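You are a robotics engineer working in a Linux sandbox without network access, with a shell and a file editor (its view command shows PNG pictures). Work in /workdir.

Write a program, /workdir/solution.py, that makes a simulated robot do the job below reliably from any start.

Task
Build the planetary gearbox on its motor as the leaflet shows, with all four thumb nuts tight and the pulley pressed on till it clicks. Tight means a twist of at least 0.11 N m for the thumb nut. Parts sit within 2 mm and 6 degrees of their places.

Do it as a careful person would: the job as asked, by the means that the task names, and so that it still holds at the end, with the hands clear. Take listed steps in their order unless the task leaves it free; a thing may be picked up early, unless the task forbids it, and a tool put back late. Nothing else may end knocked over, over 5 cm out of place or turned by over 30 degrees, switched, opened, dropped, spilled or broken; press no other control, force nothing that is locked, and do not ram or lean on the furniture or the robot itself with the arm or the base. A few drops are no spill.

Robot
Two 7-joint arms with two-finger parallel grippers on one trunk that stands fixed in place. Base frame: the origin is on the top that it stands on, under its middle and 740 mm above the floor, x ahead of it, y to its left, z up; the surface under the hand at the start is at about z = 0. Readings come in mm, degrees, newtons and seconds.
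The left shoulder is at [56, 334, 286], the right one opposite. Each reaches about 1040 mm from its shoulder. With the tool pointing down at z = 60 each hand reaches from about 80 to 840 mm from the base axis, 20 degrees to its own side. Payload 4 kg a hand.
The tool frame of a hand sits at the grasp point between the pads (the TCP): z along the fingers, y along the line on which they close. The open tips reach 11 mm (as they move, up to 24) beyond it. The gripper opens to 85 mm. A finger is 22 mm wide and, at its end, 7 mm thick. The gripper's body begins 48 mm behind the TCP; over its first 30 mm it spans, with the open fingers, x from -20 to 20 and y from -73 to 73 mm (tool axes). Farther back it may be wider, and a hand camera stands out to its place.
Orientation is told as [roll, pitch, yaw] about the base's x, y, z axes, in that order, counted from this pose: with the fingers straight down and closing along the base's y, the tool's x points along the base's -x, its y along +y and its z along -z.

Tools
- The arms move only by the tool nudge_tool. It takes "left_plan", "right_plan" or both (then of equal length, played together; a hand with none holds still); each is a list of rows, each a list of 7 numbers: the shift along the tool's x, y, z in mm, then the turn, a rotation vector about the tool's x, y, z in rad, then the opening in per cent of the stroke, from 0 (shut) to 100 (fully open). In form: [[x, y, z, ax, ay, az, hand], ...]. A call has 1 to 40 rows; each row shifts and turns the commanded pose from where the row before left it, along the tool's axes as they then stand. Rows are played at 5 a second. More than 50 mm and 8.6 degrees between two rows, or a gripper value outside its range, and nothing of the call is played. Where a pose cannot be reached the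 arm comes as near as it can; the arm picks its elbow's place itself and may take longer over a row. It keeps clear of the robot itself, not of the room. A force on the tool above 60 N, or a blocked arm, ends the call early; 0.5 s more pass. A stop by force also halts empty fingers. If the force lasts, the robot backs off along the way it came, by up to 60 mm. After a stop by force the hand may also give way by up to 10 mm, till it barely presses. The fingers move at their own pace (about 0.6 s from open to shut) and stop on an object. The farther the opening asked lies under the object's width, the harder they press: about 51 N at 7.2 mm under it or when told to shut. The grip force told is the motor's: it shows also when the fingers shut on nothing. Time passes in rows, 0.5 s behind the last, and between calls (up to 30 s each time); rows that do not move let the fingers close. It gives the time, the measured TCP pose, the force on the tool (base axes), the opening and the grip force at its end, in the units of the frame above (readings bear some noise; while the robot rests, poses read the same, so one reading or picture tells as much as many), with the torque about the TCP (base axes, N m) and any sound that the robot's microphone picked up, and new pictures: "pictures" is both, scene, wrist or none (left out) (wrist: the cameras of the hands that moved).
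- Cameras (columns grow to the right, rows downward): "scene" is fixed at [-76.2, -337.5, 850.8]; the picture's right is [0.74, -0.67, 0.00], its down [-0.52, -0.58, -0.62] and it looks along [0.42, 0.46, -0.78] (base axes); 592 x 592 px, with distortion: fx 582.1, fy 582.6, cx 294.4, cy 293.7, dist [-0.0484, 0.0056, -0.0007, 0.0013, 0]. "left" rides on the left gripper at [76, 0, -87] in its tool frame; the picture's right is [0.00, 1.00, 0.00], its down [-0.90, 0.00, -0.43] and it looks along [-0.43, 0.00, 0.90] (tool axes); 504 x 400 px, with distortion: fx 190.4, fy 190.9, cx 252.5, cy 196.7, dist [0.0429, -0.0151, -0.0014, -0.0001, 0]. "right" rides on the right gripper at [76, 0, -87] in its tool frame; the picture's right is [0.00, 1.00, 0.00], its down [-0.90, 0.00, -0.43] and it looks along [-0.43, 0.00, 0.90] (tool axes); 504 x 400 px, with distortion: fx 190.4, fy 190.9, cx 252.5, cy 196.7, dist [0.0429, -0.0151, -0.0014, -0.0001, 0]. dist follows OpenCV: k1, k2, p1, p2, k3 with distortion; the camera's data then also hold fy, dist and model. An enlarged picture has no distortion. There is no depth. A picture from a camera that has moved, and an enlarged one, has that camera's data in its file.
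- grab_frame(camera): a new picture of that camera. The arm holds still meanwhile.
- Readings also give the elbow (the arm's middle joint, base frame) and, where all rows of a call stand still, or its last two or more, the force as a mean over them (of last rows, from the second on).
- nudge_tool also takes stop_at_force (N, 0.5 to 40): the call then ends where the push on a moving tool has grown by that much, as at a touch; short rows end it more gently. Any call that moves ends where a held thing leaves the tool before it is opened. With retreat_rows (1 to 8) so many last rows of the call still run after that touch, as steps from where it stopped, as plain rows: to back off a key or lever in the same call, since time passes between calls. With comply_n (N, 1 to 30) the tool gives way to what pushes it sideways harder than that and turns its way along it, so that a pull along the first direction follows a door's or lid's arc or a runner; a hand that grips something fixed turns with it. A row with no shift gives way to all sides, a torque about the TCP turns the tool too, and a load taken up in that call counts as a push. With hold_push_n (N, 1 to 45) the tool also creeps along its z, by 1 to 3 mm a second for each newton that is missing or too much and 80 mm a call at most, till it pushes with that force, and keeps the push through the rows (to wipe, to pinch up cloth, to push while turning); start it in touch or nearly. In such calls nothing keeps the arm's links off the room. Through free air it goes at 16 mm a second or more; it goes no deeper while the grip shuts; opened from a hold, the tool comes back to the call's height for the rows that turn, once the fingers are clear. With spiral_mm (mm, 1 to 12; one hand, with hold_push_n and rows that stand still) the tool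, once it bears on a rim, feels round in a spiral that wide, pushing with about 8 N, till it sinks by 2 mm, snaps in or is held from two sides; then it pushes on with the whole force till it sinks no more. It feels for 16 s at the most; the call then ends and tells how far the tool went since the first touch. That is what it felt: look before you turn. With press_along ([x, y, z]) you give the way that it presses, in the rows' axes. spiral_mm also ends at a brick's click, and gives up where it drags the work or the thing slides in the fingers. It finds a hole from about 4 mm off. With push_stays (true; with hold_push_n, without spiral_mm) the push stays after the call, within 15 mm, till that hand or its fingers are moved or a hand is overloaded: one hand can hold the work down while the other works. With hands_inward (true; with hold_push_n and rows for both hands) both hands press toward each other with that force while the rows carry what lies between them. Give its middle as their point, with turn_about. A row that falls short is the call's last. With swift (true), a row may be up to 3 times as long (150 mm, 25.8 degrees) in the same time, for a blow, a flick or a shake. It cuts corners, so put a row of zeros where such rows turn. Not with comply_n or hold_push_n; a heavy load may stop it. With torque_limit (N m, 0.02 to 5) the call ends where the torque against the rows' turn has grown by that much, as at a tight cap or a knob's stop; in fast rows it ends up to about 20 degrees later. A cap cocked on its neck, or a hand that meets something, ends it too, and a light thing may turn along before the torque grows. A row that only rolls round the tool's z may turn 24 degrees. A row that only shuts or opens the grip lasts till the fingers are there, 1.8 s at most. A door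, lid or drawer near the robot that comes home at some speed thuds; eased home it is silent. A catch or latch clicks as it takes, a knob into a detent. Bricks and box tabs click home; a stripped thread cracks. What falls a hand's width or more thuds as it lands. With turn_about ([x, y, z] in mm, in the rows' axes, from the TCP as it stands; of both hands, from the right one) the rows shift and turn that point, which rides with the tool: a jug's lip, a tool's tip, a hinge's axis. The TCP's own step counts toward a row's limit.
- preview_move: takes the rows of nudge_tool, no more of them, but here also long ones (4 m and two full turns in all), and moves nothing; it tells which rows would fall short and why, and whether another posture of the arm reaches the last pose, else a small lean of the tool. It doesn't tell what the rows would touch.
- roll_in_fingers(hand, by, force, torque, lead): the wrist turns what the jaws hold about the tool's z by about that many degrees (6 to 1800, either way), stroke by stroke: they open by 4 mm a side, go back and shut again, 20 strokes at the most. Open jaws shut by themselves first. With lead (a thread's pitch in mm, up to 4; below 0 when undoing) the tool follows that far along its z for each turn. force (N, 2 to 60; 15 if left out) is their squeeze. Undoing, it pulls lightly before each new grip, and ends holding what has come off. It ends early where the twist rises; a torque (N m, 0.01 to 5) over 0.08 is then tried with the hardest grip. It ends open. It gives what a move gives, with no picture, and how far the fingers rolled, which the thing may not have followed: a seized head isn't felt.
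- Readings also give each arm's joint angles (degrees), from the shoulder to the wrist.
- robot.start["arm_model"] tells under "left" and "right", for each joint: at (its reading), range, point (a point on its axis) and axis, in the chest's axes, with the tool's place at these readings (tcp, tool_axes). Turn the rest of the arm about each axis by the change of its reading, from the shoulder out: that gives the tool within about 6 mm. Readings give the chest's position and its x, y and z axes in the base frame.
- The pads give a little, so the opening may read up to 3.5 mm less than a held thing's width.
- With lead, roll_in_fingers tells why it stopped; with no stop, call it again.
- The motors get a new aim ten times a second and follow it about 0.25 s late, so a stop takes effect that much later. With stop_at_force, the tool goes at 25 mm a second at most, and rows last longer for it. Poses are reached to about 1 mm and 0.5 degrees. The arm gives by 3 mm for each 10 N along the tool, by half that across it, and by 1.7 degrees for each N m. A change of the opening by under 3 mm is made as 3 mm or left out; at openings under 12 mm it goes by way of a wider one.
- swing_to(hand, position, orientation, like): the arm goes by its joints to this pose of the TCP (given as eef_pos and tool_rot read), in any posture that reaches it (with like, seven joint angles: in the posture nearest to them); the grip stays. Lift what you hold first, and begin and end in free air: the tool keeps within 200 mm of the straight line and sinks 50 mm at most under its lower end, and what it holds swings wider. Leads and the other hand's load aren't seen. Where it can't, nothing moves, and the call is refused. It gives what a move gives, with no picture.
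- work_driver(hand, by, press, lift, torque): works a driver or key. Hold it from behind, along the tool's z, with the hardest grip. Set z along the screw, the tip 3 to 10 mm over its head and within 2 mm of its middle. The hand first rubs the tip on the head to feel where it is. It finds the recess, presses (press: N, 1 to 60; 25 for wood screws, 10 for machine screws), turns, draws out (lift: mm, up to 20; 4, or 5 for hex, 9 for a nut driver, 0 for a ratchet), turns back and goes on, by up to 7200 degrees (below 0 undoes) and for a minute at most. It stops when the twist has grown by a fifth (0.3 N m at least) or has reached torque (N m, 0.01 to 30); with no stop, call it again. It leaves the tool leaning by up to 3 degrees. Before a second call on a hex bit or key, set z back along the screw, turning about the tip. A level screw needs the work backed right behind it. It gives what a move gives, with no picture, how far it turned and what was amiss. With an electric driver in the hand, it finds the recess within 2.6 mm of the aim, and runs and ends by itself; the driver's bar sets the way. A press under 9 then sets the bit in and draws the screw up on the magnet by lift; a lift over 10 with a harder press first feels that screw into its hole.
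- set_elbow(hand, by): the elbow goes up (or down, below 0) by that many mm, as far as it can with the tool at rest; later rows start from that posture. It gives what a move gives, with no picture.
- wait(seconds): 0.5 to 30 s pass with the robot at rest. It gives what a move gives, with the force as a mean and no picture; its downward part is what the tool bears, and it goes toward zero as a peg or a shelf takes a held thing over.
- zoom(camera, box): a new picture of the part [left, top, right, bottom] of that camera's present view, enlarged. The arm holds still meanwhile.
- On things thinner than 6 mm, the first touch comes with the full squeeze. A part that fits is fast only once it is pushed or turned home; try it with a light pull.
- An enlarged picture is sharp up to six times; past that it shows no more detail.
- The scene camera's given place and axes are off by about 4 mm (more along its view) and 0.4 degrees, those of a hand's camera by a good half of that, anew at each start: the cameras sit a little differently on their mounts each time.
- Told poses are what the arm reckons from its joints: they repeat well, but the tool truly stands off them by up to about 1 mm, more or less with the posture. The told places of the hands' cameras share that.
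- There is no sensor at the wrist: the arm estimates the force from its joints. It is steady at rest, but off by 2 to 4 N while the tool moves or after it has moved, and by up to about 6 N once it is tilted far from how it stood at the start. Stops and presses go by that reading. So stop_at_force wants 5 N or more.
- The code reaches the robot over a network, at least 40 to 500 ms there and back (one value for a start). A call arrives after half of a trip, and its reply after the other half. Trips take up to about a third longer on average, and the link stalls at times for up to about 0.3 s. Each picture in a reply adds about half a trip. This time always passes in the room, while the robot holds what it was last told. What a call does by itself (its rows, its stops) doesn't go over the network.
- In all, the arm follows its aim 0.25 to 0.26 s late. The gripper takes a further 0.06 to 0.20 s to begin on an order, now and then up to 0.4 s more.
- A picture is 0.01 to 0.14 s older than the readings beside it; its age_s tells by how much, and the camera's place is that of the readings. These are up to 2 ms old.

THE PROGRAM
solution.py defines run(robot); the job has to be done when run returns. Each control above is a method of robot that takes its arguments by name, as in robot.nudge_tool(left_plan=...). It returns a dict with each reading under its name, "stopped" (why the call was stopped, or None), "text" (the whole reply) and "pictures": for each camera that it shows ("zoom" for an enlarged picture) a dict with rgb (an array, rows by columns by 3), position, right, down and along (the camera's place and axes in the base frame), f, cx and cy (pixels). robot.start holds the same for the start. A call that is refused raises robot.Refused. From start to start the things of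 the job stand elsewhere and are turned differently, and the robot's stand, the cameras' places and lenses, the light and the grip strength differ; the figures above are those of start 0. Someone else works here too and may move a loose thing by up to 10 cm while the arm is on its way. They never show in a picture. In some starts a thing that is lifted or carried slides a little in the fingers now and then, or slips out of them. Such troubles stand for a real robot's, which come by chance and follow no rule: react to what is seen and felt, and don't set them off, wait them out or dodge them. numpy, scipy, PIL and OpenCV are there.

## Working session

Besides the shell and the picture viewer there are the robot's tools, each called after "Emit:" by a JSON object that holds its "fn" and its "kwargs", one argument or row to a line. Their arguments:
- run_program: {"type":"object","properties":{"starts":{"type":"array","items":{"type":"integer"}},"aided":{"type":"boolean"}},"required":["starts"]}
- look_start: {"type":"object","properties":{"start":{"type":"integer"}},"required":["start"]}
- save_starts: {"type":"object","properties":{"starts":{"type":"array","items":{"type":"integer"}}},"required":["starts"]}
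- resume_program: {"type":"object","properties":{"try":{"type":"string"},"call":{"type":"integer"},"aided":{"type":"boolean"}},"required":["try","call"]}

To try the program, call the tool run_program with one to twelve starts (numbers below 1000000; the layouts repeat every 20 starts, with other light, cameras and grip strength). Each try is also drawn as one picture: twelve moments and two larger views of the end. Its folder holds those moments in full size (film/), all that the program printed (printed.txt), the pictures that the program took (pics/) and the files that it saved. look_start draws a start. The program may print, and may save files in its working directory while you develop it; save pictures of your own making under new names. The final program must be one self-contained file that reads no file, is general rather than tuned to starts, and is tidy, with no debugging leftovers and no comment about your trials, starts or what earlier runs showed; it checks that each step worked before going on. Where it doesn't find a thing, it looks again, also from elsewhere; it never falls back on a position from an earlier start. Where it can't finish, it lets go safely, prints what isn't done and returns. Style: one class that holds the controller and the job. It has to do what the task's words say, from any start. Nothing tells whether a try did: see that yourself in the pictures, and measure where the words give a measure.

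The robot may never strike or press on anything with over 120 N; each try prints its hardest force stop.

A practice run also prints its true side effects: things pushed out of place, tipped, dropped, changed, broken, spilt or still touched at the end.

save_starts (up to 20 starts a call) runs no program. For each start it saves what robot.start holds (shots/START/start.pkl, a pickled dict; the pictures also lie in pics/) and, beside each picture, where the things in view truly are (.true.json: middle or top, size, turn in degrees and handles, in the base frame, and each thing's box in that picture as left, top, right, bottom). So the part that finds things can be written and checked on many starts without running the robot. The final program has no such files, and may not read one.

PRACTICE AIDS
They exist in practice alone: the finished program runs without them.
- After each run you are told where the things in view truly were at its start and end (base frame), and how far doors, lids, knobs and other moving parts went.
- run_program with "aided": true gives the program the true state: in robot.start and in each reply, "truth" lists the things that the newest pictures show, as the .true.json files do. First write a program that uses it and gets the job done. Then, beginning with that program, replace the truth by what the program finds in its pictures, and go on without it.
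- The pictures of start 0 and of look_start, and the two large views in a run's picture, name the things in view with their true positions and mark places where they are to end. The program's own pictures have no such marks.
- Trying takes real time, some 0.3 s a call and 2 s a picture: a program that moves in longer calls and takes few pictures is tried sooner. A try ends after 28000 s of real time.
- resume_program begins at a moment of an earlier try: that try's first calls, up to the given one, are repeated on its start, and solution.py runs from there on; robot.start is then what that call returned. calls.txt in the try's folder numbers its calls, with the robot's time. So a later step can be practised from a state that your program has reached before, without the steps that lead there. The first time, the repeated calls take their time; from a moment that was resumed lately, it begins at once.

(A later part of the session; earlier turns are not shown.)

```bash
cd /workdir/dev; cat src/2_vision.py
```

```text
    # ------------------------------------------------------------------ shapes in pictures

    @staticmethod
    def make_model(bodies):
        """A shape's edge points and walls, blocks that bound it, and voxels that tell what it hides."""
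        corners = np.concatenate([outline for _, outlines in bodies for outline in outlines])
        low = corners.min(0) - 1
        voxels = np.zeros(np.ceil(2 * (corners.max(0) + 1 - low)).astype(int)[::-1], np.uint8)
        levels = low[2] + np.arange(len(voxels)) / 2
        points, tangents, walls, blocks = [], [], [], []
        for cut, outlines in bodies:
            for lower, upper in zip(outlines, outlines[1:]):
                bottom, top = lower[0, 2], upper[0, 2]
                for k in np.flatnonzero((levels > bottom - .01) & (levels < top + .01)):
                    section = lower + (upper - lower) * (levels[k] - bottom) / (top - bottom) - low
                    cv2.fillPoly(voxels[k], [np.rint(32 * section[:, :2]).astype(np.int32)], int(not cut), shift=4)
                if top - bottom > 2 and not cut:
                    walls.append((lower, upper))
            if not cut:
                flat = np.concatenate(outlines)[:, :2]
                middle = (flat.min(0) + flat.max(0)) / 2
                reach = np.linalg.norm(flat - middle, axis=1).max()
                blocks.append([*middle, *np.ptp(flat, axis=0) / 2, reach, outlines[0][0, 2], outlines[-1][0, 2]])
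            for outline in outlines:
                for start, step in zip(outline, np.roll(outline, -1, 0) - outline):
                    n = max(1, round(np.linalg.norm(step)))
                    points += [start + step * (i + .5) / n for i in range(n)]
                    tangents += [step / np.linalg.norm(step)] * n
        return Record(points=np.array(points), tangents=np.array(tangents), walls=walls, blocks=blocks,
                      low=low, solid=ndimage.binary_erosion(voxels))

    def hides(self, thing, points, eye):
        """Which of the points the thing hides from the eye."""
        model = self.models[thing.kind]
        size = np.array(model.solid.shape[::-1])
        points, eye = (2 * ((at - thing.t) @ thing.R - model.low) for at in (points, eye))          # in voxels
        rays = (eye - points) / np.linalg.norm(eye - points, axis=1, keepdims=True)
        nearest = points + rays * np.clip(((size / 2 - points) * rays).sum(1), 0, 180)[:, None]
        hidden = np.linalg.norm(nearest - size / 2, axis=1) < np.linalg.norm(size / 2)
        steps = np.r_[np.arange(1.2, 16, 1.2), np.arange(16, 180, 3)].astype(np.float32)
        x, y, z = (np.clip(start[:, None] + .5 + ray[:, None] * steps, 0, length - 1).astype(np.int32) for start, ray, length
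                   in zip(np.float32(points[hidden].T), np.float32(rays[hidden].T), size.tolist()))
        hidden[hidden] = model.solid[z, y, x].any(1)
        return hidden

    def edges(self, view, thing, others=()):
        """The thing's edges and silhouettes that show in a view: points, their pixels and normals."""
        model, eye = self.models[thing.kind], (view.t - thing.t) @ thing.R
        points, tangents = [model.points], [model.tangents]
        for lower, upper in model.walls:
            facing = (np.cross(np.roll(lower, -1, 0) - lower, upper - lower) * (eye - lower)).sum(1) > 0
            for i in np.flatnonzero(facing != np.roll(facing, 1)):
                length = np.linalg.norm(upper[i] - lower[i])
                along, steps = (upper[i] - lower[i]) / length, np.arange(.7, length - .5)
                points.append(lower[i] + along * steps[:, None])
                tangents.append(np.tile(along, (len(steps), 1)))
        points, tangents = np.concatenate(points) @ thing.R.T + thing.t, np.concatenate(tangents) @ thing.R.T
        for screen in (thing, *view.fingers, *others):
            shown = ~self.hides(screen, points, view.t)
            points, tangents = points[shown], tangents[shown]
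        pixels = self.project(view, points)
        along = self.project(view, points + .01 * tangents) - pixels
        return points, pixels, along[:, ::-1] * [1, -1] / (np.linalg.norm(along, axis=1, keepdims=True) + 1e-12)

    @staticmethod
    def project(view, points):
        seen = (points - view.t) @ view.R
        return view.centre + view.f * seen[..., :2] / np.maximum(seen[..., 2:], 1e-3)

    @staticmethod
    def on_level(view, pixel, height):
        ray = view.R @ np.r_[(np.asarray(pixel) - view.centre) / view.f, 1]
        return view.t + ray * (height - view.t[2]) / ray[2]

    @staticmethod
    def make_view(rgb, R, t, f, centre):
        """A pinhole picture with the products of its colour gradients."""
        smooth = cv2.GaussianBlur(np.log(rgb.astype(np.float32) + 25), (0, 0), 1.0)
        dx, dy = cv2.Sobel(smooth, -1, 1, 0, scale=1 / 8), cv2.Sobel(smooth, -1, 0, 1, scale=1 / 8)
        tensor = np.dstack([(dx * dx).sum(2), (dy * dy).sum(2), (dx * dy).sum(2)])
        return Record(rgb=rgb, R=R, t=t, f=f, centre=np.array(centre, float), tensor=tensor, fingers=[], weight=1)

    def match_edges(self, view, thing, others, reach):
        """For each edge point: how many pixels off the picture's edge lies, how sure that is,
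        and by how many pixels the point moves per mm."""
        points, pixels, n = self.edges(view, thing, others)
        if len(points) < 10:
            return np.zeros((1, 3)), np.zeros(1), np.zeros(1), np.zeros((1, 3))
        steps = np.arange(-reach - 1, reach + 1.01, .5)
        spots = (pixels[:, None] + n[:, None] * steps[:, None]).astype(np.float32)
        xx, yy, xy = np.moveaxis(cv2.remap(view.tensor, spots[..., 0], spots[..., 1], cv2.INTER_LINEAR), 2, 0)
        across = xx * n[:, :1] ** 2 + yy * n[:, 1:] ** 2 + 2 * xy * n[:, :1] * n[:, 1:]
        edge = np.sqrt(np.maximum(2 * across - xx - yy, 0))
        inner = edge[:, 2:-2]
        peak = (inner >= edge[:, 1:-3]) & (inner > edge[:, 3:-1]) & (inner > edge[:, :-4]) & (inner > edge[:, 4:])
        merit = peak * inner / (inner + .03) * np.exp(-.5 * (steps[2:-2] / (.7 * reach)) ** 2)
        best, rows = merit.argmax(1) + 2, np.arange(len(merit))
        before, top, after = (edge[rows, best + k] for k in (-2, 0, 2))
        offsets = steps[best] + np.clip((before - after) / np.minimum(2 * (before - 2 * top + after), -1e-9), -.5, .5)
        weights = (merit.max(1) > 0) * top ** 2 / (top ** 2 + .02 ** 2)
        seen = (points - view.t) @ view.R
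        slopes = np.c_[n, -(n * seen[:, :2]).sum(1) / seen[:, 2]] * view.f / seen[:, 2:] @ view.R.T
        return points, offsets, weights, slopes

    @staticmethod
    def solve(jacobian, offsets, weights, reach, so_far, sigma):
        """One robust least-squares step for unknowns that are expected within sigma of zero."""
        step = np.zeros(len(sigma))
        for _ in range(4):
            trust = weights / (1 + (3 * (offsets - jacobian @ step) / reach) ** 2) / 4
            step = np.linalg.solve(jacobian.T @ (jacobian * trust[:, None]) + np.diag(sigma ** -2.0),
                                   jacobian.T @ (trust * offsets) - so_far / sigma ** 2)
        return step

    def refine(self, views, thing, others=(), shift=5, rise=.3, lean=.01, spin=10, reaches=(6, 4, 3, 2, 2)):
        """The thing, moved till its edges lie on the pictures'; score is the share of them that do."""
        fit, moved = Record(kind=thing.kind, R=thing.R, t=thing.t), np.zeros(6)
        sigma = np.r_[shift, shift, rise, np.radians([lean, lean, spin if KINDS[thing.kind].period else .01])]
        for reach in reaches:
            matches = [self.match_edges(view, fit, others, reach) for view in views]
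            points, offsets, weights, slopes = map(np.concatenate, zip(*matches))
            jacobian = np.c_[slopes, np.cross(points - fit.t, slopes) @ fit.R]
            step = self.solve(jacobian, offsets, weights, reach, moved, sigma)
            moved += step
            fit.t, fit.R = fit.t + step[:3], fit.R @ Rotation.from_rotvec(step[3:]).as_matrix()
            fit.score = np.mean(weights * (abs(offsets - jacobian @ step) < 1.2))
        fit.support = len(points) * (fit.score - .15)
        return fit

    def matches(self, views, trials, others, reach, lifts, grain):
        """Trial poses, each shifted within reach and by one of the lifts to suit the pictures; the best first.
        The pictures are blurred to a grain, for trials that are far apart."""
        scale = views[0].f / np.linalg.norm(trials[0].t - views[0].t)
        shrink, fields, found = max(2 if scale > 2.5 or reach > 20 else 1, int(grain * scale)), [], []
        for view in views:
            xx, yy, xy = np.moveaxis(cv2.GaussianBlur(view.tensor, (0, 0), shrink / 2), 2, 0)
            weight = view.weight / (xx + yy + .015 ** 2)
            fields.append(np.dstack([weight * (xx - yy), weight * 2 * xy])[::shrink, ::shrink])
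        steps = np.linspace(-reach, reach, 2 * int(reach * scale / shrink) + 3)
        shifts = np.stack(np.meshgrid(steps, steps, lifts), -1).reshape(len(steps), -1, 3)
        for trial in trials:
            votes = np.zeros(shifts.shape[:2])
            for view, field in zip(views, fields):
                points, pixels, n = self.edges(view, trial, others)
                if len(points) < 10 or np.ptp(pixels, axis=0).max() > 1000:
                    continue
                moves = (self.project(view, points.mean(0) + shifts) - self.project(view, points.mean(0))) / shrink
                cells, pad = np.rint(pixels / shrink).astype(int), min(int(abs(moves).max()) + 2, 300)
                low, size = cells.min(0), np.ptp(cells, axis=0) + 1
                pattern = np.zeros((size[1], size[0], 2), np.float32)
                np.add.at(pattern, tuple((cells - low).T[::-1]), np.c_[n[:, 0] ** 2 - n[:, 1] ** 2, 2 * n.prod(1)])
                window = cv2.warpAffine(field, np.c_[np.eye(2), pad - low], tuple(map(int, size + 2 * pad)))
                votes += cv2.remap(cv2.matchTemplate(window, pattern, cv2.TM_CCORR) / len(points),
                                   (moves + pad).astype(np.float32), None, cv2.INTER_LINEAR)
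            shift = shifts.reshape(-1, 3)[votes.argmax()]
            found.append(Record(kind=trial.kind, R=trial.R, t=trial.t + shift, votes=votes.max()))
        return sorted(found, key=lambda fit: -fit.votes)

    def search(self, views, trials, others=(), reach=10):
        return self.matches(views, trials, others, reach, (0,), 0)[0]

    @staticmethod
    def spun(thing):
        """A thing at all its different turns about its axis."""
        period = KINDS[thing.kind].period
        return [Record(kind=thing.kind, R=thing.R @ turn("z", spin), t=thing.t)
                for spin in (np.arange(0, period, min(period / 6, 8)) if period else (0,))]

    def locate(self, view, thing, others=(), reach=10, **freedom):
        """Finds a thing near where it is thought to be, whatever its turn."""
        found = self.search([view], self.spun(thing), others, reach)
        return self.refine([view], found, others, reaches=(4, 3, 2, 2), **freedom)

    def tumble(self, views, name, spot, others, reach, levels, step):
        """Fits of a part that may lie any way up near a spot: on the table, or about one of some levels."""
        period, radius, rough, fits = KINDS[name].period, KINDS[name].radius, [], []
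        for tilt, level in product(range(0, 91 if name in ("ring", "bearing") else 181, step), levels):
            spins = (period / 2,) if period != 90 else (0, 22, 45, 68) if level > 10 else (0,)
            turns = product(range(0, 360, 15), spins) if tilt % 180 else product(np.arange(0, period or 1, 8), spins[:1])
            trials = [self.resting(name, turn("ZYZ", [heading, tilt, spin]), spot + level * UP) for heading, spin in turns]
            found = self.matches(views, trials, (), reach, np.arange(-8, 9, 2) if level else (0,), radius / 18)
            for rank, fit in enumerate(found[:24]):         # the best of each tilt and level first
                if all(tilt_of(fit.R.T @ other.R) > 20 for other in found[:rank]) or rank < 2:
                    rough.append((fit.votes * .97 ** rank, fit, level))
        for _, found, level in sorted(rough, key=lambda entry: -entry[0])[:len(rough) // 3 + 4]:
            found = self.matches(views, self.spun(found), others, 3, range(-3, 4) if level else (0,), radius / 20)[0]
            fit = self.refine(views, found, others, rise=3 if level else 1, lean=8,
                              reaches=(10, 8, 6, 4, 3, 2, 2) if radius > 20 else (6, 4, 3, 2, 2))
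            lowest = self.outline(fit)[:, 2].min()
            sunk = max(0, -lowest) if level else -lowest
            fits.append(fit if abs(sunk) < 1 else self.refine(views, self.raised(fit, sunk), others, rise=.02, lean=2))
        return fits

    # ------------------------------------------------------------------ finding the parts

    @staticmethod
    def tones(rgb):
        red, green, blue = np.moveaxis(np.log(rgb.astype(np.float32) + 8), -1, 0)
        return np.stack([red - green, green - blue, (red + green + blue) / 3], -1)

    def table_tone(self, rgb, wood):
        """The wood's tone in a picture: near one that is known, or else the commonest warm one."""
        tones = self.tones(cv2.blur(rgb, (5, 5))[::4, ::4]).reshape(-1, 3)
        tones = tones[tones[:, 2] > 3.6]
        if wood is None:
            counts, reds, yellows = np.histogram2d(tones[:, 0], tones[:, 1], 50, [(-.1, .4), (-.1, .65)])
            warmth = np.clip((reds[:-1, None] + yellows[:-1]) / .3, .05, 1) ** 2
            i, j = np.unravel_index((ndimage.gaussian_filter(counts, 1.5) * warmth).argmax(), counts.shape)
            wood = np.array([reds[i], yellows[j], np.median(tones[:, 2])])
        near = (abs(tones[:, :2] - wood[:2]) < .07).all(1)
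        return np.median(tones[near], 0) if near.mean() > .05 else wood

    def from_above(self, views, low, high, scale):
        """Pictures taken from one place, redrawn as one plan of the table between two corners."""
        eye = views[0].t
        x, y = np.meshgrid(np.arange(low[0], high[0], scale), np.arange(high[1], low[1], -scale))
        rgb, tones, seen = np.zeros(x.shape + (3,), np.uint8), np.zeros(x.shape + (3,), np.float32), x != x
        for view in views:
            pixels = self.project(view, np.dstack([x, y, 0 * x])).astype(np.float32)
            inside = ((pixels > 1) & (pixels < np.array(view.rgb.shape[1::-1]) - 2)).all(2)
            rgb[inside] = cv2.remap(view.rgb, pixels[..., 0], pixels[..., 1], cv2.INTER_LINEAR)[inside]
            tones[inside] = self.tones(rgb[inside]) - view.wood
            seen |= inside
        centre = (eye[0] - low[0]) / scale, (high[1] - eye[1]) / scale
        plan = self.make_view(rgb, np.diag([1.0, -1, -1]), eye, eye[2] / scale, centre)
        tones = cv2.GaussianBlur(tones, (0, 0), 1)

        table = seen & (abs(tones) < [.09, .14, .9]).all(2)
        sums = cv2.resize(np.dstack([tones * table[..., None], table]), None, fx=scale / 8, fy=scale / 8,
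                          interpolation=cv2.INTER_AREA)
        sums = cv2.resize(cv2.GaussianBlur(sums, (0, 0), 3), x.shape[::-1])
        plan.tones = tones - sums[..., :3] / (sums[..., 3:] + .01)

        table = seen & (abs(plan.tones) < [.07, .1, .7]).all(2)
        pieces, _ = ndimage.label(cv2.morphologyEx(table.astype(np.uint8), cv2.MORPH_OPEN, disc(3 / scale)))
        table = (pieces > 0) & (np.bincount(pieces.ravel()) * scale ** 2 > 1500)[pieces]
        deep = ndimage.distance_transform_edt(~table) * scale > 48
        plan.open = seen & (ndimage.distance_transform_edt(~deep) * scale > 48 if deep.any() else True)
        plan.scale, plan.fingers = scale, views[0].fingers
        return plan

    def silhouette(self, view, thing):
        pixels = np.rint(self.edges(view, thing)[1]).astype(np.int32)
        mask = np.zeros(view.rgb.shape[:2], np.uint8)
        return cv2.fillConvexPoly(mask, cv2.convexHull(pixels), 1) > 0 if len(pixels) > 2 else mask > 0

    @staticmethod
    def tinted(tones, name):
        boxes = np.array(KINDS[name].colours)
        return np.any([((tones > box[:, 0]) & (tones < box[:, 1])).all(-1) for box in boxes], 0)

    def sample(self, view, picture, thing, radius, height):
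        """A picture's values on a circle round the thing's axis."""
        circle = np.c_[polar(radius, np.arange(0, 360, 15)), np.full(24, height)]
        pixels = self.project(view, circle @ thing.R.T + thing.t).astype(np.float32)
        return cv2.remap(picture, pixels[None, :, 0], pixels[None, :, 1], cv2.INTER_NEAREST)[0]

    def uncovered(self, plan, things):
        free = plan.open.copy()
        for thing in things:
            free &= cv2.dilate(self.silhouette(plan, thing).astype(np.uint8), disc(2 / plan.scale)) == 0
        return free

    def patches(self, plan, name, tinted):
        """Places on the table where a part's colour gathers."""
        kind = KINDS[name]
        size = kind.radius / plan.scale
        share = cv2.GaussianBlur(tinted, (0, 0), .6 * size)
        peaks, count = ndimage.label((share == ndimage.maximum_filter(share, int(size))) & (share > .14))
        return [self.on_level(plan, (column, row), kind.rest + min(kind.height, 60) / 2) * [1, 1, 0]
                for row, column in ndimage.center_of_mass(peaks > 0, peaks, range(1, count + 1))]

    def fill(self, plan, thing, tinted):
        """How much of a thing's picture has its colour, and how much of a rim round that."""
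        body = self.silhouette(plan, thing)
        inner, outer = (cv2.dilate(body.astype(np.uint8), disc(r / plan.scale)) > 0 for r in (2, 5))
        return [tinted[area].sum() / max(1, area.sum()) for area in (body, outer & ~inner)]

    def candidates(self, plan, name, free):
        """Upright fits of one kind of part to the patches of its colour, with a merit from shape and colour."""
        kind, found = KINDS[name], []
        tinted = (free & self.tinted(plan.tones, name)).astype(np.float32)
        for place in self.patches(plan, name, tinted):
            thing = self.locate(plan, Record(kind=name, R=np.eye(3), t=place + kind.rest * UP), reach=.6 * kind.radius + 3)
            eye = np.subtract(*(np.median(self.sample(plan, plan.tones, thing, r, kind.face[1])[:, 2])
                                for r in (3, kind.face[0])))
            thing.merit = thing.score * self.sample(plan, tinted, thing, *kind.face).mean() \
                * (1 - self.fill(plan, thing, tinted)[1])
            if kind.eye[0] < eye < kind.eye[1] and thing.merit > kind.least:
                found.append(thing)
        return found

    def detect(self, plan):
        """The parts that stand upright in a plan of the table, large ones first."""
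        found = []
        for names in (["cover", "carrier", "plate", "planet"], ["motor", "ring"], ["nut", "sun", "pulley", "bearing"]):
            free = self.uncovered(plan, plan.fingers + found)
            fits = [thing for name in names for thing in self.candidates(plan, name, free)]
            for thing in sorted(fits, key=lambda fit: -fit.merit):
                if free[self.silhouette(plan, thing)].mean() > .5:
                    free &= self.uncovered(plan, [thing])
                    found.append(thing)
        return found

    def traces(self, plan, name, known):
        """The likeliest places in a plan of the table for a part that may have fallen over."""
        tinted = (self.uncovered(plan, plan.fingers + known) & self.tinted(plan.tones, name)).astype(np.float32)
        fits = [max(self.tumble([plan], name, place, (), .6 * KINDS[name].radius + 3, (0,), 45), key=lambda fit: fit.support)
                for place in self.patches(plan, name, tinted) if np.linalg.norm(place - self.motor.t) < RANGE]
        for fit in fits:
            fit.merit = fit.score * np.subtract(*self.fill(plan, fit, tinted))
        self.note("traces", [(self.middle(fit)[:2].round(), round(float(fit.merit), 2)) for fit in fits])
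        return [self.middle(fit) for fit in sorted(fits, key=lambda fit: -fit.merit)[:3] if fit.merit > .05]
```

```bash
cd /workdir/dev; cat src/3_look.py
```

```text
    # ------------------------------------------------------------------ looking

    @staticmethod
    def camera_pose(picture):
        axes = np.c_[picture["right"], picture["down"], picture["along"]]
        return Record(R=Rotation.from_matrix(axes).as_matrix(), t=np.array(picture["position"], float))

    def zoom(self, hand, box):
        picture = self.robot.zoom(camera=hand, box=[int(round(side)) for side in box])["pictures"]["zoom"]
        camera, told = self.camera[hand], self.camera_pose(picture)
        view = self.make_view(picture["rgb"], told.R, told.t, picture["f"], (picture["cx"], picture["cy"]))
        camera.looks += 1
        camera.t = camera.t + (self.within(self.tool(hand), told).t - camera.t) / camera.looks
        view.fingers, view.wood = self.fingers(hand), self.table_tone(view.rgb, camera.wood)
        if camera.wood is None:
            camera.wood = view.wood
        view.told, view.tool = told, Record(R=told.R @ camera.R.T, t=told.t - told.R @ camera.R.T @ camera.t)
        return self.mount(view, camera.error)

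    @staticmethod
    def mount(view, error):
        """Corrects a view for how its camera sits off the told place."""
        view.t = view.told.t + view.told.R @ error[:3]
        view.R = view.told.R @ Rotation.from_rotvec(error[3:]).as_matrix()
        return view

    def look(self, hand, point, radius):
        """An enlarged picture of what lies within a radius of a point."""
        camera = self.onto(self.tool(hand), self.camera[hand])
        half = camera.f * radius / max(50, (point - camera.t) @ camera.R[:, 2])
        half = np.clip(half, 33, 195) * np.array([504 / 396, 1])
        middle = np.clip(self.project(camera, point), half, camera.size - half)
        return self.zoom(hand, [*(middle - half), *(middle + half)])

    def assembly(self, hand):
        motor = self.motor_for.get(hand, self.motor)
        return [motor] + [self.onto(motor, part) for part in self.built]

    def survey(self, hand, x, y):
        """A plan of one side of the table from high up, or None; also maps where nothing tall stands."""
        if not self.travel(hand, Record(R=self.pointing(0), t=np.array([x, y * SIDE[hand], 380.0]))):
            return None
        boxes = [[248, 0, 456, 163], [52, 0, 260, 163]][::SIDE[hand]] + [[248, 135, 416, 267], [92, 135, 260, 267]]
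        views = [self.zoom(hand, box) for box in boxes]          # first the one that surely shows the wood
        plan = self.from_above(views, self.aim[hand].t[:2] - [350, 450], self.aim[hand].t[:2] + [280, 450], 1)
        pixels = self.project(plan, np.stack(np.meshgrid(MAP_X, MAP_Y, 0, indexing="ij"), -1)[:, :, 0])
        self.open_map |= cv2.remap(plan.open.astype(np.uint8), pixels.astype(np.float32), None, cv2.INTER_NEAREST) > 0
        free = self.open_map.copy()                              # by the robot, only walls bound the room
        free[MAP_X < 170] = free[abs(MAP_X - 200) < 70].any(0) | (abs(MAP_Y) < 390)
        self.room = MAP_CELL * (ndimage.distance_transform_edt(free) - ndimage.distance_transform_edt(~free))
        return plan

    def take_stock(self):
        """Surveys the table with both hands for the parts, and sets the motor's frame, its x away from the robot."""
        hands, found = sorted(SIDE, key=lambda hand: SIDE[hand] * self.tool(hand).t[1]), []
        for hand in hands:
            self.rise(hand, 390)
        for hand in hands:
            self.park(hand)
        for x, y in OUTLOOKS:
            for plan in filter(None, (self.survey(hand, x, y) for hand in hands)):
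                found += self.detect(plan)
            self.loose = []
            for thing in sorted(found, key=lambda fit: KINDS[fit.kind].least - fit.merit):
                if all(np.linalg.norm((thing.t - other.t)[:2]) > 15 for other in self.loose):
                    self.loose.append(thing)
            if not any(map(self.missing, KINDS)):
                break
        motors = [thing for thing in self.loose if thing.kind == "motor"]
        if not motors:
            raise RuntimeError("the motor is nowhere to be seen")
        self.motor = Record(kind="motor", R=turn("z", wrap(yaw_of(motors[0].R), 180)), t=motors[0].t)
        self.loose = [thing for thing in self.loose if thing.kind != "motor"]
        self.fixed = [Record(kind="stand", R=np.eye(3), t=thing.t * [1, 1, 0])
                      for thing in self.loose if thing.kind == "bearing"]

    def missing(self, name):
        return sum(thing.kind == name for thing in self.loose + self.built) < KINDS[name].count

    def calibrate(self, hand):
        """Looks at the motor from several sides and solves for its place and the camera's mount."""
        outward = np.degrees(np.arctan2(self.motor.t[1] - 330 * SIDE[hand], self.motor.t[0] - 60))
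        motor, views = Record(kind="motor", R=self.motor.R, t=self.motor.t), []
        for side, height in ((-130, CRUISE), (-45, 145), (45, CRUISE), (130, 145)):
            pose = Record(R=self.pointing(outward + side), t=np.r_[motor.t[:2] - polar(12, outward + side), height])
            if self.travel(hand, pose) and (height == CRUISE or self.move(hand, pose)):
                view = self.look(hand, motor.t + 55 * UP, 58)
                view.motor = self.refine([view], self.search([view], [motor], reach=15), rise=3)
                views.append(view)
        views = [view for view in views if view.motor.score > .25]
        if len(views) < 3:
            raise RuntimeError("the motor cannot be made out from nearby")
        motor.t = np.mean([view.motor.t for view in views], 0) * [1, 1, 0]
        solved, sigma = np.zeros(10), np.array([20, 20, .3, .1, 3, 3, 3, .005, .005, .005])
        for i, reach in enumerate((3, 3, 8, 6, 4, 3, 3, 2, 2)):
            rows = []
            for view in views:
                points, offsets, weights, slopes = self.match_edges(view, view.motor if i < 2 else motor, (), reach)
                if i < 2:
                    here = self.within(view.motor, Record(R=np.eye(3), t=points)).t @ motor.R.T + motor.t
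                    offsets, points = offsets + ((points - here) * slopes).sum(1), here
                rows.append(np.c_[slopes, np.cross(points - motor.t, slopes)[:, 2], -slopes @ view.told.R,
                                  -np.cross(points - view.t, slopes) @ view.told.R, offsets, weights])
            rows = np.concatenate(rows)
            step = self.solve(rows[:, :10], rows[:, 10], rows[:, 11], 99 if i < 2 else reach, solved, sigma)
            solved += step
            motor.t, motor.R = motor.t + step[:3], turn("z", np.degrees(step[3])) @ motor.R
            for view in views:
                before = Record(R=view.R, t=view.t)
                self.mount(view, solved[4:])
                view.motor = self.onto(view, self.within(before, view.motor))
        self.camera[hand].error, self.motor_for[hand] = solved[4:], motor
        return views

    def viewpoints(self, hand, point):
        """Poses of the tool, all round a point, from which its camera has a slanting view of it."""
        heading = np.degrees(np.arctan2(point[1] - 330 * SIDE[hand], point[0] - 60))
        hand_points, blocks, poses = self.hand_points(85, 85), self.surroundings(hand), []
        for side in range(0, 360, 30):
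            for turned in (0, -60, 60, -120, 120):
                eye, R = point[:2] + polar(120 - point[2] / 2, heading + side), self.pointing(heading + turned)
                pose = Record(R=R, t=np.r_[eye - (R @ self.camera[hand].t)[:2], max(150, point[2] + 90)])
                camera = self.onto(pose, self.camera[hand])
                across, down = (self.project(camera, point) - camera.centre) / camera.f
                if abs(across) < .9 and -.75 < down < (.05 if abs(across) < .6 else .6) \
                        and self.room_at(pose.t[None])[0] > 110 and self.cost(hand, pose, hand_points, blocks) < 4 \
                        and (point[2] > 50 or not self.hides(self.motor, point[None], camera.t)[0]):
                    poses.append(pose)
                    break
        return poses

    def circle(self, point, radius):
        """Pictures of a point from up to three sides, by the hand that can see it best."""
        poses = {hand: self.viewpoints(hand, point) for hand in SIDE}
        hand = max(SIDE, key=lambda hand: len(poses[hand]) + 2.5 * (hand == self.working))
        poses = [poses[hand][i] for i in sorted({len(poses[hand]) * k // 3 for k in range(3)}) if poses[hand]]
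        return [self.look(hand, point, radius) for pose in poses if self.travel(hand, pose) and self.move(hand, pose)]

    def tint(self, view, name):
        """Where a picture has a part's colour."""
        return self.tinted(self.tones(cv2.blur(view.rgb, (3, 3))) - view.wood, name).astype(np.uint8)

    def colour_share(self, view, tint, thing):
        body = self.silhouette(view, thing)
        return tint[body].sum() / max(1, body.sum())

    def possible(self, part):
        """Whether a part can be where it seems to be: not inside the motor, nor in the place of one like it."""
        motor, *built = self.assembly(self.working)
        return (self.distance(self.outline(part), self.blocks([motor], False)) < -3).mean() < .1 \
            and all(np.linalg.norm(self.middle(part) - self.middle(other)) > 12
                    for other in self.loose + built if other.kind == part.kind)

    def examine(self, name, point, reach):
        """Looks from several sides for a part that may lie any way up near a point, on the table or the gearbox."""
        views = self.circle(point, KINDS[name].radius + reach + 10)
        if len(views) < 2:
            return None
        others = self.assembly(self.working)
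        alone = self.distance(point[None] * [1, 1, 0], self.blocks(others + self.loose + self.fixed))[0] > reach + 8
        levels = range(98, 72 - 2 * int(KINDS[name].radius), -14) if point[2] > 50 else (0,) if alone else (0, 10)
        for view in views:
            view.tint = self.tint(view, name)
            view.weight = np.float32(.2) + cv2.dilate(view.tint, disc(4))
            for other in others:
                for pixel in np.rint(self.edges(view, other, others)[1]).astype(int).tolist():
                    cv2.circle(view.tensor, pixel, 2, (0, 0, 0), -1)
        fits = self.tumble(views, name, point * [1, 1, 0], others, reach, levels, 15)
        for fit in fits:
            fit.share = self.possible(fit) * np.mean([self.colour_share(view, view.tint, fit) for view in views])
        part = max(fits, key=lambda fit: fit.support * min(fit.share, .4))
        part.merit = part.score * part.share
        self.note("examine", name, point, "found", self.middle(part), tilt_of(part.R), yaw_of(part.R), part.score, part.merit, [view.n for view in views])
        if part.score < .25 or part.merit < .1:
            return None
        if tilt_of(part.R) < 6:
            part.R = turn("z", yaw_of(part.R))
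        return part

    def hiding_places(self, name):
        """Points where a missing part may be, each with the reach to search round it; the likeliest first."""
        spot, gearbox = self.lost_at, (self.motor.t + 80 * UP, 34)
        if spot is not None:
            if np.linalg.norm((spot - self.motor.t)[:2]) < 70 and spot[2] > 50:
                yield gearbox
            known = self.loose + self.assembly(self.working)[1:]
            view = self.look(self.working, spot * [1, 1, 0], 130)
            for point in self.traces(self.from_above([view], spot[:2] - 170, spot[:2] + 170, .6), name, known):
                yield point, 12
        for x, y in OUTLOOKS:
            for plan in filter(None, (self.survey(hand, x, y) for hand in SIDE)):
                for point in self.traces(plan, name, self.loose + self.assembly(self.working)[1:]):
                    yield point, 15
            if (x, y) == OUTLOOKS[0]:
                for angle in range(0, 360, 90):
                    yield self.motor.t + self.motor.R @ np.r_[polar(45, angle), 10], 30
                yield gearbox

    def hunt(self, name):
        """Searches till a missing part is found or no place is left."""
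        searched = []
        if self.working:
            self.rise(self.working, step=10)
            self.grip(self.working, 85)
        for point, reach in self.hiding_places(name):
            if reach > 15 or sum(np.linalg.norm(point - other) < 8 for other in searched) < 2:
                searched.append(point)
                part = self.examine(name, point, reach)
                if part:
                    self.loose.append(part)
                    break
        self.lost_at = None

    def forget(self, part):
        """Strikes a part off the list, as it is no longer where it was."""
        self.loose, self.lost_at = [thing for thing in self.loose if thing is not part], self.middle(part)

    def check(self, hand, part, reach):
        """Takes a close look at a loose part; tells whether it lies about where and as it was thought to."""
        kind = KINDS[part.kind]
        view = self.look(hand, self.middle(part), kind.radius + reach + 12)
        fit = self.locate(view, part, self.assembly(hand), reach, rise=.1, lean=.01 if tilt_of(part.R) < 1 else 2)
        tint = self.colour_share(view, self.tint(view, part.kind), fit)
        self.note("check", part.kind, fit.t, yaw_of(fit.R), fit.score, tint)
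        if fit.score < (.36 if tilt_of(part.R) < 1 and part.t[2] < 20 else .22) or tint < .1:
            return False
        spin = wrap(yaw_of(part.R.T @ fit.R), kind.period or 360) - yaw_of(part.R.T @ fit.R)
        part.R, part.t = fit.R @ turn("z", spin), fit.t
        return True

    def check_hold(self, hand):
        """Measures how the part sits in the fingers; tells whether it is still there."""
        view = self.look(hand, self.middle(self.onto(self.tool(hand), self.held)), max(KINDS[self.held.kind].radius + 14, 40))
        tool = view.tool
        part = self.onto(tool, self.held)
        fit = self.refine([view], self.search([view], [part], reach=4), shift=2, rise=.2, lean=.5, spin=5)
        free = self.refine([view], fit, shift=5, rise=5, lean=5, spin=5)
        self.note("hold", part.kind, "moved", (fit.t - part.t) @ tool.R, "tilt", tilt_of(fit.R), "spin", yaw_of(fit.R @ part.R.T), fit.score,
                  "| free", (free.t - part.t) @ tool.R, tilt_of(free.R), free.score)
        fit = self.within(tool, fit)
        self.held.R, self.held.t = fit.R, fit.t * [1, 0, 1]
        return fit.score > .2

    def view_gearbox(self, hand):
        """A picture of the gearbox, and the motor as it shows there."""
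        motor, *built = self.assembly(hand)
        view = self.look(hand, motor.t + 75 * UP, 52)
        return view, self.refine([view], motor, built, shift=.5, rise=.1, spin=.3, reaches=(4, 3, 2))

    def inspect(self, hand, goal):
        """Where a part that should sit at a goal truly is, in the motor's frame; it may be stuck higher up."""
        (view, motor), kind = self.view_gearbox(hand), KINDS[goal.kind]
        others, fits = self.assembly(hand), []
        for height in np.arange(goal.t[2], FITS[goal.kind].entry + 4, 6):
            part = self.raised(self.onto(motor, goal), height - goal.t[2])
            found = self.search([view], self.spun(part) if kind.period < 90 else [part], others, 3)
            ray = found.t + kind.face[1] * UP - view.t
            found.t = found.t + ray * ((part.t - found.t)[:2] @ ray[:2]) / (ray[:2] @ ray[:2] + 20)
            fits.append(self.within(motor, self.refine([view], found, others, shift=.5, rise=2, lean=1.5)))
        self.note("   fits", [(round(float(fit.t[2]), 1), round(float(fit.score), 2)) for fit in fits])
        return max(fits, key=lambda fit: fit.score)

    def measure(self, part):
        """Measures afresh the place and turn of a part that is built in, and returns the picture."""
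        hand = self.working
        view, motor = self.view_gearbox(hand)
        others = [motor] + [self.onto(motor, other) for other in self.built if other is not part] \
            + [thing for thing in self.loose if thing.t[2] > 40]
        fit = self.within(motor, self.refine([view], self.onto(motor, part), others, shift=.7, rise=.05, spin=4))
        self.note("measure", part.kind, fit.t, yaw_of(fit.R), fit.score)
        if fit.score > .3:
            part.R, part.t = fit.R, fit.t
        return view, motor

    def tooth_phase(self, ring):
        """The direction of one of the ring gear's teeth, from the stripes that they make."""
        (view, motor), angles = self.measure(ring), np.arange(0, 360, 1.0)
        circle = (np.c_[polar(24.8, angles), np.full(360, 16.5)] + ring.t) @ motor.R.T + motor.t
        pixels = self.project(view, circle).astype(np.float32)
        shade = cv2.remap(self.tones(view.rgb)[..., 2], pixels[None, :, 0], pixels[None, :, 1], cv2.INTER_LINEAR)[0]
        stripes = np.clip(shade - ndimage.uniform_filter1d(shade, 11, mode="wrap"), -.2, .2)
        wave = (stripes * np.exp(33j * np.radians(angles))).mean()
        self.note("ring teeth", np.degrees(np.angle(wave)) / 33, abs(wave))
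        return np.degrees(np.angle(wave)) / 33
```

```bash
cd /workdir/dev; sed -n 1,260p src/4_job.py
```

```text
    # ------------------------------------------------------------------ planning grips

    def grip_pose(self, part, heading, tilt=0, offset=0):
        """The tool's pose that holds a part. A tilted hand takes it low, a fallen part by its waist."""
        R, (width, low) = self.pointing(heading, tilt), self.grip_size(part, tilt)
        if not upright(part):
            waist = part.t + GRIPS[part.kind].waist * part.R[:, 2]
            room = waist[2] - self.outline(part)[:, 2].min() - low - self.sag(tilt)
            return Record(R=R, t=waist + R[:, 2] * (min(9, room / -R[2, 2]) - self.tip(width)))
        along = offset - 11 * np.clip(tilt / 35, -1, 1)
        low += (11 - abs(along)) * np.sin(np.radians(abs(tilt)))
        return Record(R=R, t=part.t + low * UP - R @ [along, 0, self.tip(width)])

    @staticmethod
    def grip_size(part, tilt):
        grip = GRIPS[part.kind]
        return (grip.width, grip.low) if upright(part) and (not tilt or part.kind == "plate") else (grip.bulk, 1.5)

    @staticmethod
    def sag(tilt):
        """How far a tilted finger's rounded corner hangs below the middle of its tip."""
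        return 4 + polar(1, abs(tilt)) @ [-4, 7]

    @staticmethod
    def righting(axis):
        """The tool's tilt at which an axis, given in the tool's frame, points up."""
        return np.degrees(np.arctan2(axis[0], -axis[2]))

    def surroundings(self, hand, without=None, margin=14, grounded=True):
        """Blocks for all that is in a hand's way, with the margin that the arm likes to keep from the robot."""
        things = [thing for thing in self.loose if thing is not without] + self.fixed + self.assembly(hand)
        return np.r_[self.blocks(things, grounded), self.robot_blocks(hand, margin)]

    def seat_costs(self, hand, goal, offset):
        """The cost of letting go of a part at its goal, for the tool's headings in steps of 2.5 degrees."""
        goal, grip = self.onto(self.assembly(hand)[0], goal), GRIPS[goal.kind]
        points, blocks = self.hand_points(grip.width + 3, grip.width), self.blocks(self.assembly(hand))
        if goal.kind in ("planet", "bearing", "nut"):
            goal = self.raised(goal, 5)
        return np.array([self.cost(hand, self.grip_pose(goal, yaw_of(goal.R) + 2.5 * i, 0, offset), points, blocks)
                         for i in range(144)])

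    def plan_grip(self, part, goal, barred):
        """The best way to take a part: so that it can be seated directly, or else to move it or stand it up."""
        grip, period = GRIPS[part.kind], KINDS[part.kind].period or 2.5
        offsets = (-2, 2) if part.kind == "planet" else (0,)
        seats = {(hand, offset): self.seat_costs(hand, goal, offset) for hand in SIDE for offset in offsets}
        easiest = min(costs.min() for costs in seats.values())
        plans = []

        def consider(hand, tilt, offset, every, direct):
            blocks, width = self.surroundings(hand, part), self.grip_size(part, tilt)[0]
            points = self.hand_points(width + 10, width)
            for turned in np.arange(0, 360, every):
                if (hand, turned // 30, tilt) not in barred:
                    pose = self.grip_pose(part, yaw_of(part.R) + turned, tilt, offset)
                    ways = np.rint((turned + np.arange(0, 360, period)) / 2.5).astype(int) % 144
                    wanted = self.righting(part.R[:, 2] @ pose.R)
                    extra = seats[hand, offset][ways].min() - easiest if direct \
                        else 5 + abs(tilt) / 14 + abs(wanted - np.clip(wanted, *TILTS)) / 6
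                    tight = self.cost(hand, pose, points, blocks)
                    plans.append(Record(hand=hand, turned=turned, tilt=tilt, offset=offset, direct=direct,
                                        tight=tight, cost=tight + extra + (hand != self.working) / 2,
                                        pose=pose, points=points))

        for hand, offset in seats if upright(part) else ():
            consider(hand, 0, offset, grip.every, True)
        if not plans or part.t[2] < 20 and min(plan.cost for plan in plans) > 6.5:
            for hand in SIDE:
                for tilt in range(TILTS[0], TILTS[1], 7):
                    consider(hand, tilt, 0, max(grip.every, 15) if abs(part.R[2, 2]) > .94 else 180, False)
        return min(plans, key=lambda plan: plan.cost)

    def plan_rest(self, hand):
        """Poses of the tool, best first, that set the held part down where a straight hand can take it."""
        name, blocks = self.held.kind, self.surroundings(hand)
        spots = np.array([(x, y, 0.0) for x in range(160, 490, 15) for y in range(-330, 331, 15)])
        room = np.minimum(self.distance(spots, blocks), self.room_at(spots))
        from_feet = np.hypot(spots[:, 0] - 60, abs(spots[:, 1]) - 330)
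        merit = np.minimum(room - KINDS[name].radius, 55) - np.maximum(0, 290 - from_feet) \
            - np.maximum(0, 210 - np.hypot(*spots.T[:2])) - np.linalg.norm(spots - self.aim[hand].t * [1, 1, 0], axis=1) / 25
        width, wanted = self.reply[hand + "_width"], self.righting(self.held.R[:, 2])
        points, plans = self.hand_points(width + 10, width), []
        for i in np.argsort(-merit)[:120:6]:
            for tilt in {np.clip(wanted, *TILTS), np.clip(wanted, TILTS[0] + 10, TILTS[1] - 10)}:
                for heading in range(0, 360, 15):
                    pose = self.carrying(self.resting(name, self.pointing(heading, tilt) @ self.held.R, spots[i]))
                    pose.t[2] = max(pose.t[2], 1 + self.sag(tilt) - self.tip(width) * pose.R[2, 2])
                    pose.cost = self.cost(hand, pose, points, blocks) + abs(wanted - tilt) / 6 - merit[i] / 10
                    plans.append(pose)
        return [pose for pose in sorted(plans, key=lambda pose: pose.cost)[:30:6] if pose.cost < 60]

    def skin(self, part):
        """Points spread over a part's surface."""
        model = self.models[part.kind]
        cells = np.argwhere(model.solid & ~ndimage.binary_erosion(model.solid))
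        return (cells[::1 + len(cells) // 5000, ::-1] / 2 + model.low) @ part.R.T + part.t

    def pinches(self, skin, R):
        """Ways to pinch a part with the tool's axes at R: the tool's pose, the width and how poor the hold is."""
        x, y, z = (skin @ R).T
        for along, depth in product(np.linspace(x.min(), x.max(), 7), (4, 7, 10, 15)):
            level = z[abs(x - along) < 11].min() + depth
            between, around = ((abs(x - along) < 11 + more) & (z < level + more) for more in (0, 2))
            low, high = y[between].min(), y[between].max()
            one, other = (np.c_[x, z][between & side].mean(0) for side in (y < low + 1, y > high - 1))
            width, wedge = high - low + 1, np.ptp(y[around]) - (high - low)
            if 5 < width < 72:
                pose = Record(R=R, t=R @ [along, (low + high) / 2, level - self.tip(width)])
                yield pose, width, 3 * wedge + 12 * np.linalg.norm(one - other) / width \
                    + abs(along - x.mean()) / 8 + 12 / depth

    def plan_rescue(self, part, barred):
        """The best pinch of any kind on a part in a narrow place, or None; and the freest way to pull it out."""
        skin, plans, table = self.skin(part), [], [*part.t[:2], 999, 999, 999, -999, 0, 0]
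        blocks = {hand: np.r_[self.surroundings(hand, part, 8, False), [table]] for hand in SIDE}
        for hand, heading, tilt in product(SIDE, range(0, 360, 15), (-35, -20, -10, 0, 10, 20, 35, 50)):
            R, key = self.pointing(heading, tilt), (hand, heading // 30, tilt, "rescue")
            if key not in barred and self.strain(hand, Record(R=R, t=part.t)) < np.inf:
                for pose, width, flaw in self.pinches(skin, R):
                    if flaw < 12:
                        points = self.hand_points(width + 7, width)
                        plans.append(Record(hand=hand, key=key, pose=pose, width=width, points=points[0],
                                            cost=flaw + self.cost(hand, pose, points, blocks[hand])))
        plan = min((plan for plan in plans if plan.cost < 2 * TIGHT), key=lambda plan: plan.cost, default=None)
        if plan:
            load = np.r_[skin[::8], plan.points @ plan.pose.R.T + plan.pose.t]

            def friction(way):
                path = [way / 4, way / 2, way, way + 15 * UP, way + 30 * UP]
                return sum(np.maximum(0, 2 - self.distance(load + step, blocks[plan.hand])).sum() for step in path)

            plan.way = min((turn("yz", [slope, heading]) @ UP * 30 for slope in (0, 15, 35, 70)
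                            for heading in range(0, 360, 30)), key=friction)
        return plan

    def carrying(self, pose):
        """The tool's pose that brings the held part to a pose."""
        R = pose.R @ self.held.R.T
        return Record(R=R, t=pose.t - R @ self.held.t)

    # ------------------------------------------------------------------ taking parts

    def choose(self, name):
        """The loose part of a kind to take next: one that lies on the gearbox, or else the likeliest."""
        if self.missing(name):
            self.hunt(name)
        parts = [thing for thing in self.loose if thing.kind == name]
        if not parts:
            raise RuntimeError(f"no {name} is to be found")
        return max(parts, key=lambda part: (part.t[2] > 40, not upright(part), part.merit))

    def take(self, part, plan):
        """Takes a part as planned and lifts it, if it still lies there."""
        hand, height = plan.hand, np.ptp(self.outline(part)[:, 2])
        width = self.grip_size(part, plan.tilt)[0]
        guard = 15 if plan.tight > 4 or part.t[2] > 40 else None

        def pose():
            return self.grip_pose(part, yaw_of(part.R) + plan.turned, plan.tilt, plan.offset)

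        if not self.travel(hand, pose()):
            return
        self.grip(hand, max(width + 10, 50))
        seen = self.check(hand, part, 12)
        if seen:
            self.grip(hand, width + 10)
            if not self.move(hand, self.raised(pose(), height + 14), stop_at_force=guard):
                return
            seen = self.check(hand, part, 4)
        self.forget(part)
        if not seen:
            return
        self.move(hand, self.raised(pose(), height + 4), stop_at_force=guard)
        arrived = self.move(hand, pose(), step=4, stop_at_force=10)
        self.note("take", part.kind, "off", (self.tool(hand).t - pose().t) @ pose().R)
        if not arrived and self.tool(hand).t[2] - pose().t[2] > 2.5:
            return
        held = self.grip(hand, width - 7)
        self.note("grip", held, self.reply[hand + "_grip_force"])
        if not width - 4 < held < width + 2:
            self.grip(hand, width + 10)
            return
        self.held = self.within(self.tool(hand), part)
        self.held.t, self.held.width = self.held.t * [1, 0, 1], held
        self.move(hand, self.raised(self.aim[hand], 20), step=5)
        self.check_hold(hand)

    def rescue(self, part, plan):
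        """Pulls a part out of a narrow place and puts it down in the open."""
        hand, pose = plan.hand, plan.pose
        before = Record(R=pose.R, t=pose.t - 80 * pose.R[:, 2])
        if not self.travel(hand, before):
            return
        self.grip(hand, plan.width + 7)
        self.forget(part)
        if self.move(hand, before, stop_at_force=12):
            self.move(hand, pose, step=4, stop_at_force=10)
        self.note("rescue off", (self.tool(hand).t - pose.t) @ pose.R)
        if np.linalg.norm(self.tool(hand).t - pose.t) < 4 and self.grip(hand, 0) > plan.width / 2:
            self.held = self.within(self.tool(hand), part)
            self.held.width = plan.width / 2 + 2
            self.note("grip", self.reply[hand + "_width"])
            if self.move(hand, Record(R=pose.R, t=pose.t + plan.way), step=3, stop_at_force=25) \
                    and self.rise(hand, 150, step=5, stop_at_force=25):
                return self.set_down(hand)
        self.held = None
        self.grip(hand, plan.width + 7)
        self.move(hand, Record(R=pose.R, t=self.aim[hand].t - 80 * pose.R[:, 2]), step=5, stop_at_force=20)

    def set_down(self, hand):
        """Puts the held part on a free place of the table, as upright as can be."""
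        pose = next((pose for pose in self.plan_rest(hand) if self.travel(hand, pose)), None)
        if pose is None:
            raise RuntimeError(f"there is no place to put the {self.held.kind} down")
        self.move(hand, self.raised(pose, 25))
        self.move(hand, self.raised(pose, -.5), step=2, stop_at_force=7)
        part, self.held = self.onto(self.tool(hand), self.held), None
        self.grip(hand, self.reply[hand + "_width"] + 12)
        self.move(hand, self.raised(self.aim[hand], 30), step=8)
        self.note("released", tilt_of(part.R), part.t)
        if tilt_of(part.R) < 4 and part.t[2] < 2.5:
            self.loose.append(Record(kind=part.kind, R=turn("z", yaw_of(part.R)), t=part.t * [1, 1, 0], merit=1))
        else:
            self.forget(part)

    def fetch(self, goal):
        """Gets a part for a goal into a straight hand, and returns the plan by which it was taken."""
        barred, spot = set(), np.zeros(3)
        for _ in range(20):
            part = self.choose(goal.kind)
            if np.linalg.norm(self.middle(part) - spot) > 20:
                barred, spot = set(), self.middle(part)
            plan = self.plan_grip(part, goal, barred)
            self.note("plan", part.kind, part.t, tilt_of(part.R), plan.hand, plan.turned, plan.tilt, f"direct={plan.direct}", plan.tight, plan.cost)
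            pinch = self.plan_rescue(part, barred) if plan.tight > TIGHT or len(barred) % 4 == 3 else None
            if pinch:
                self.note("sweep", pinch.key, pinch.pose.t - self.motor.t, pinch.width, pinch.cost, pinch.way)
                barred.add(pinch.key)
                self.rescue(part, pinch)
                continue
            if plan.tight == np.inf or self.clearance(plan.pose, plan.points, self.surroundings(plan.hand, part, 0)) < -4:
                break
            barred.add((plan.hand, plan.turned // 30, plan.tilt))
            self.take(part, plan)
            if self.held and plan.direct:
                return plan
            if self.held:
                self.set_down(plan.hand)
        raise RuntimeError(f"the {goal.kind} cannot be taken")

    # ------------------------------------------------------------------ seating parts

    def depth(self, hand):
        """How high the held part's underside is above the motor's."""
        return (self.onto(self.tool(hand), self.held).t - self.motor_for[hand].t)[2]

    def line_up(self, hand, place, height):
        """Brings the held part upright to a height over its place."""
```

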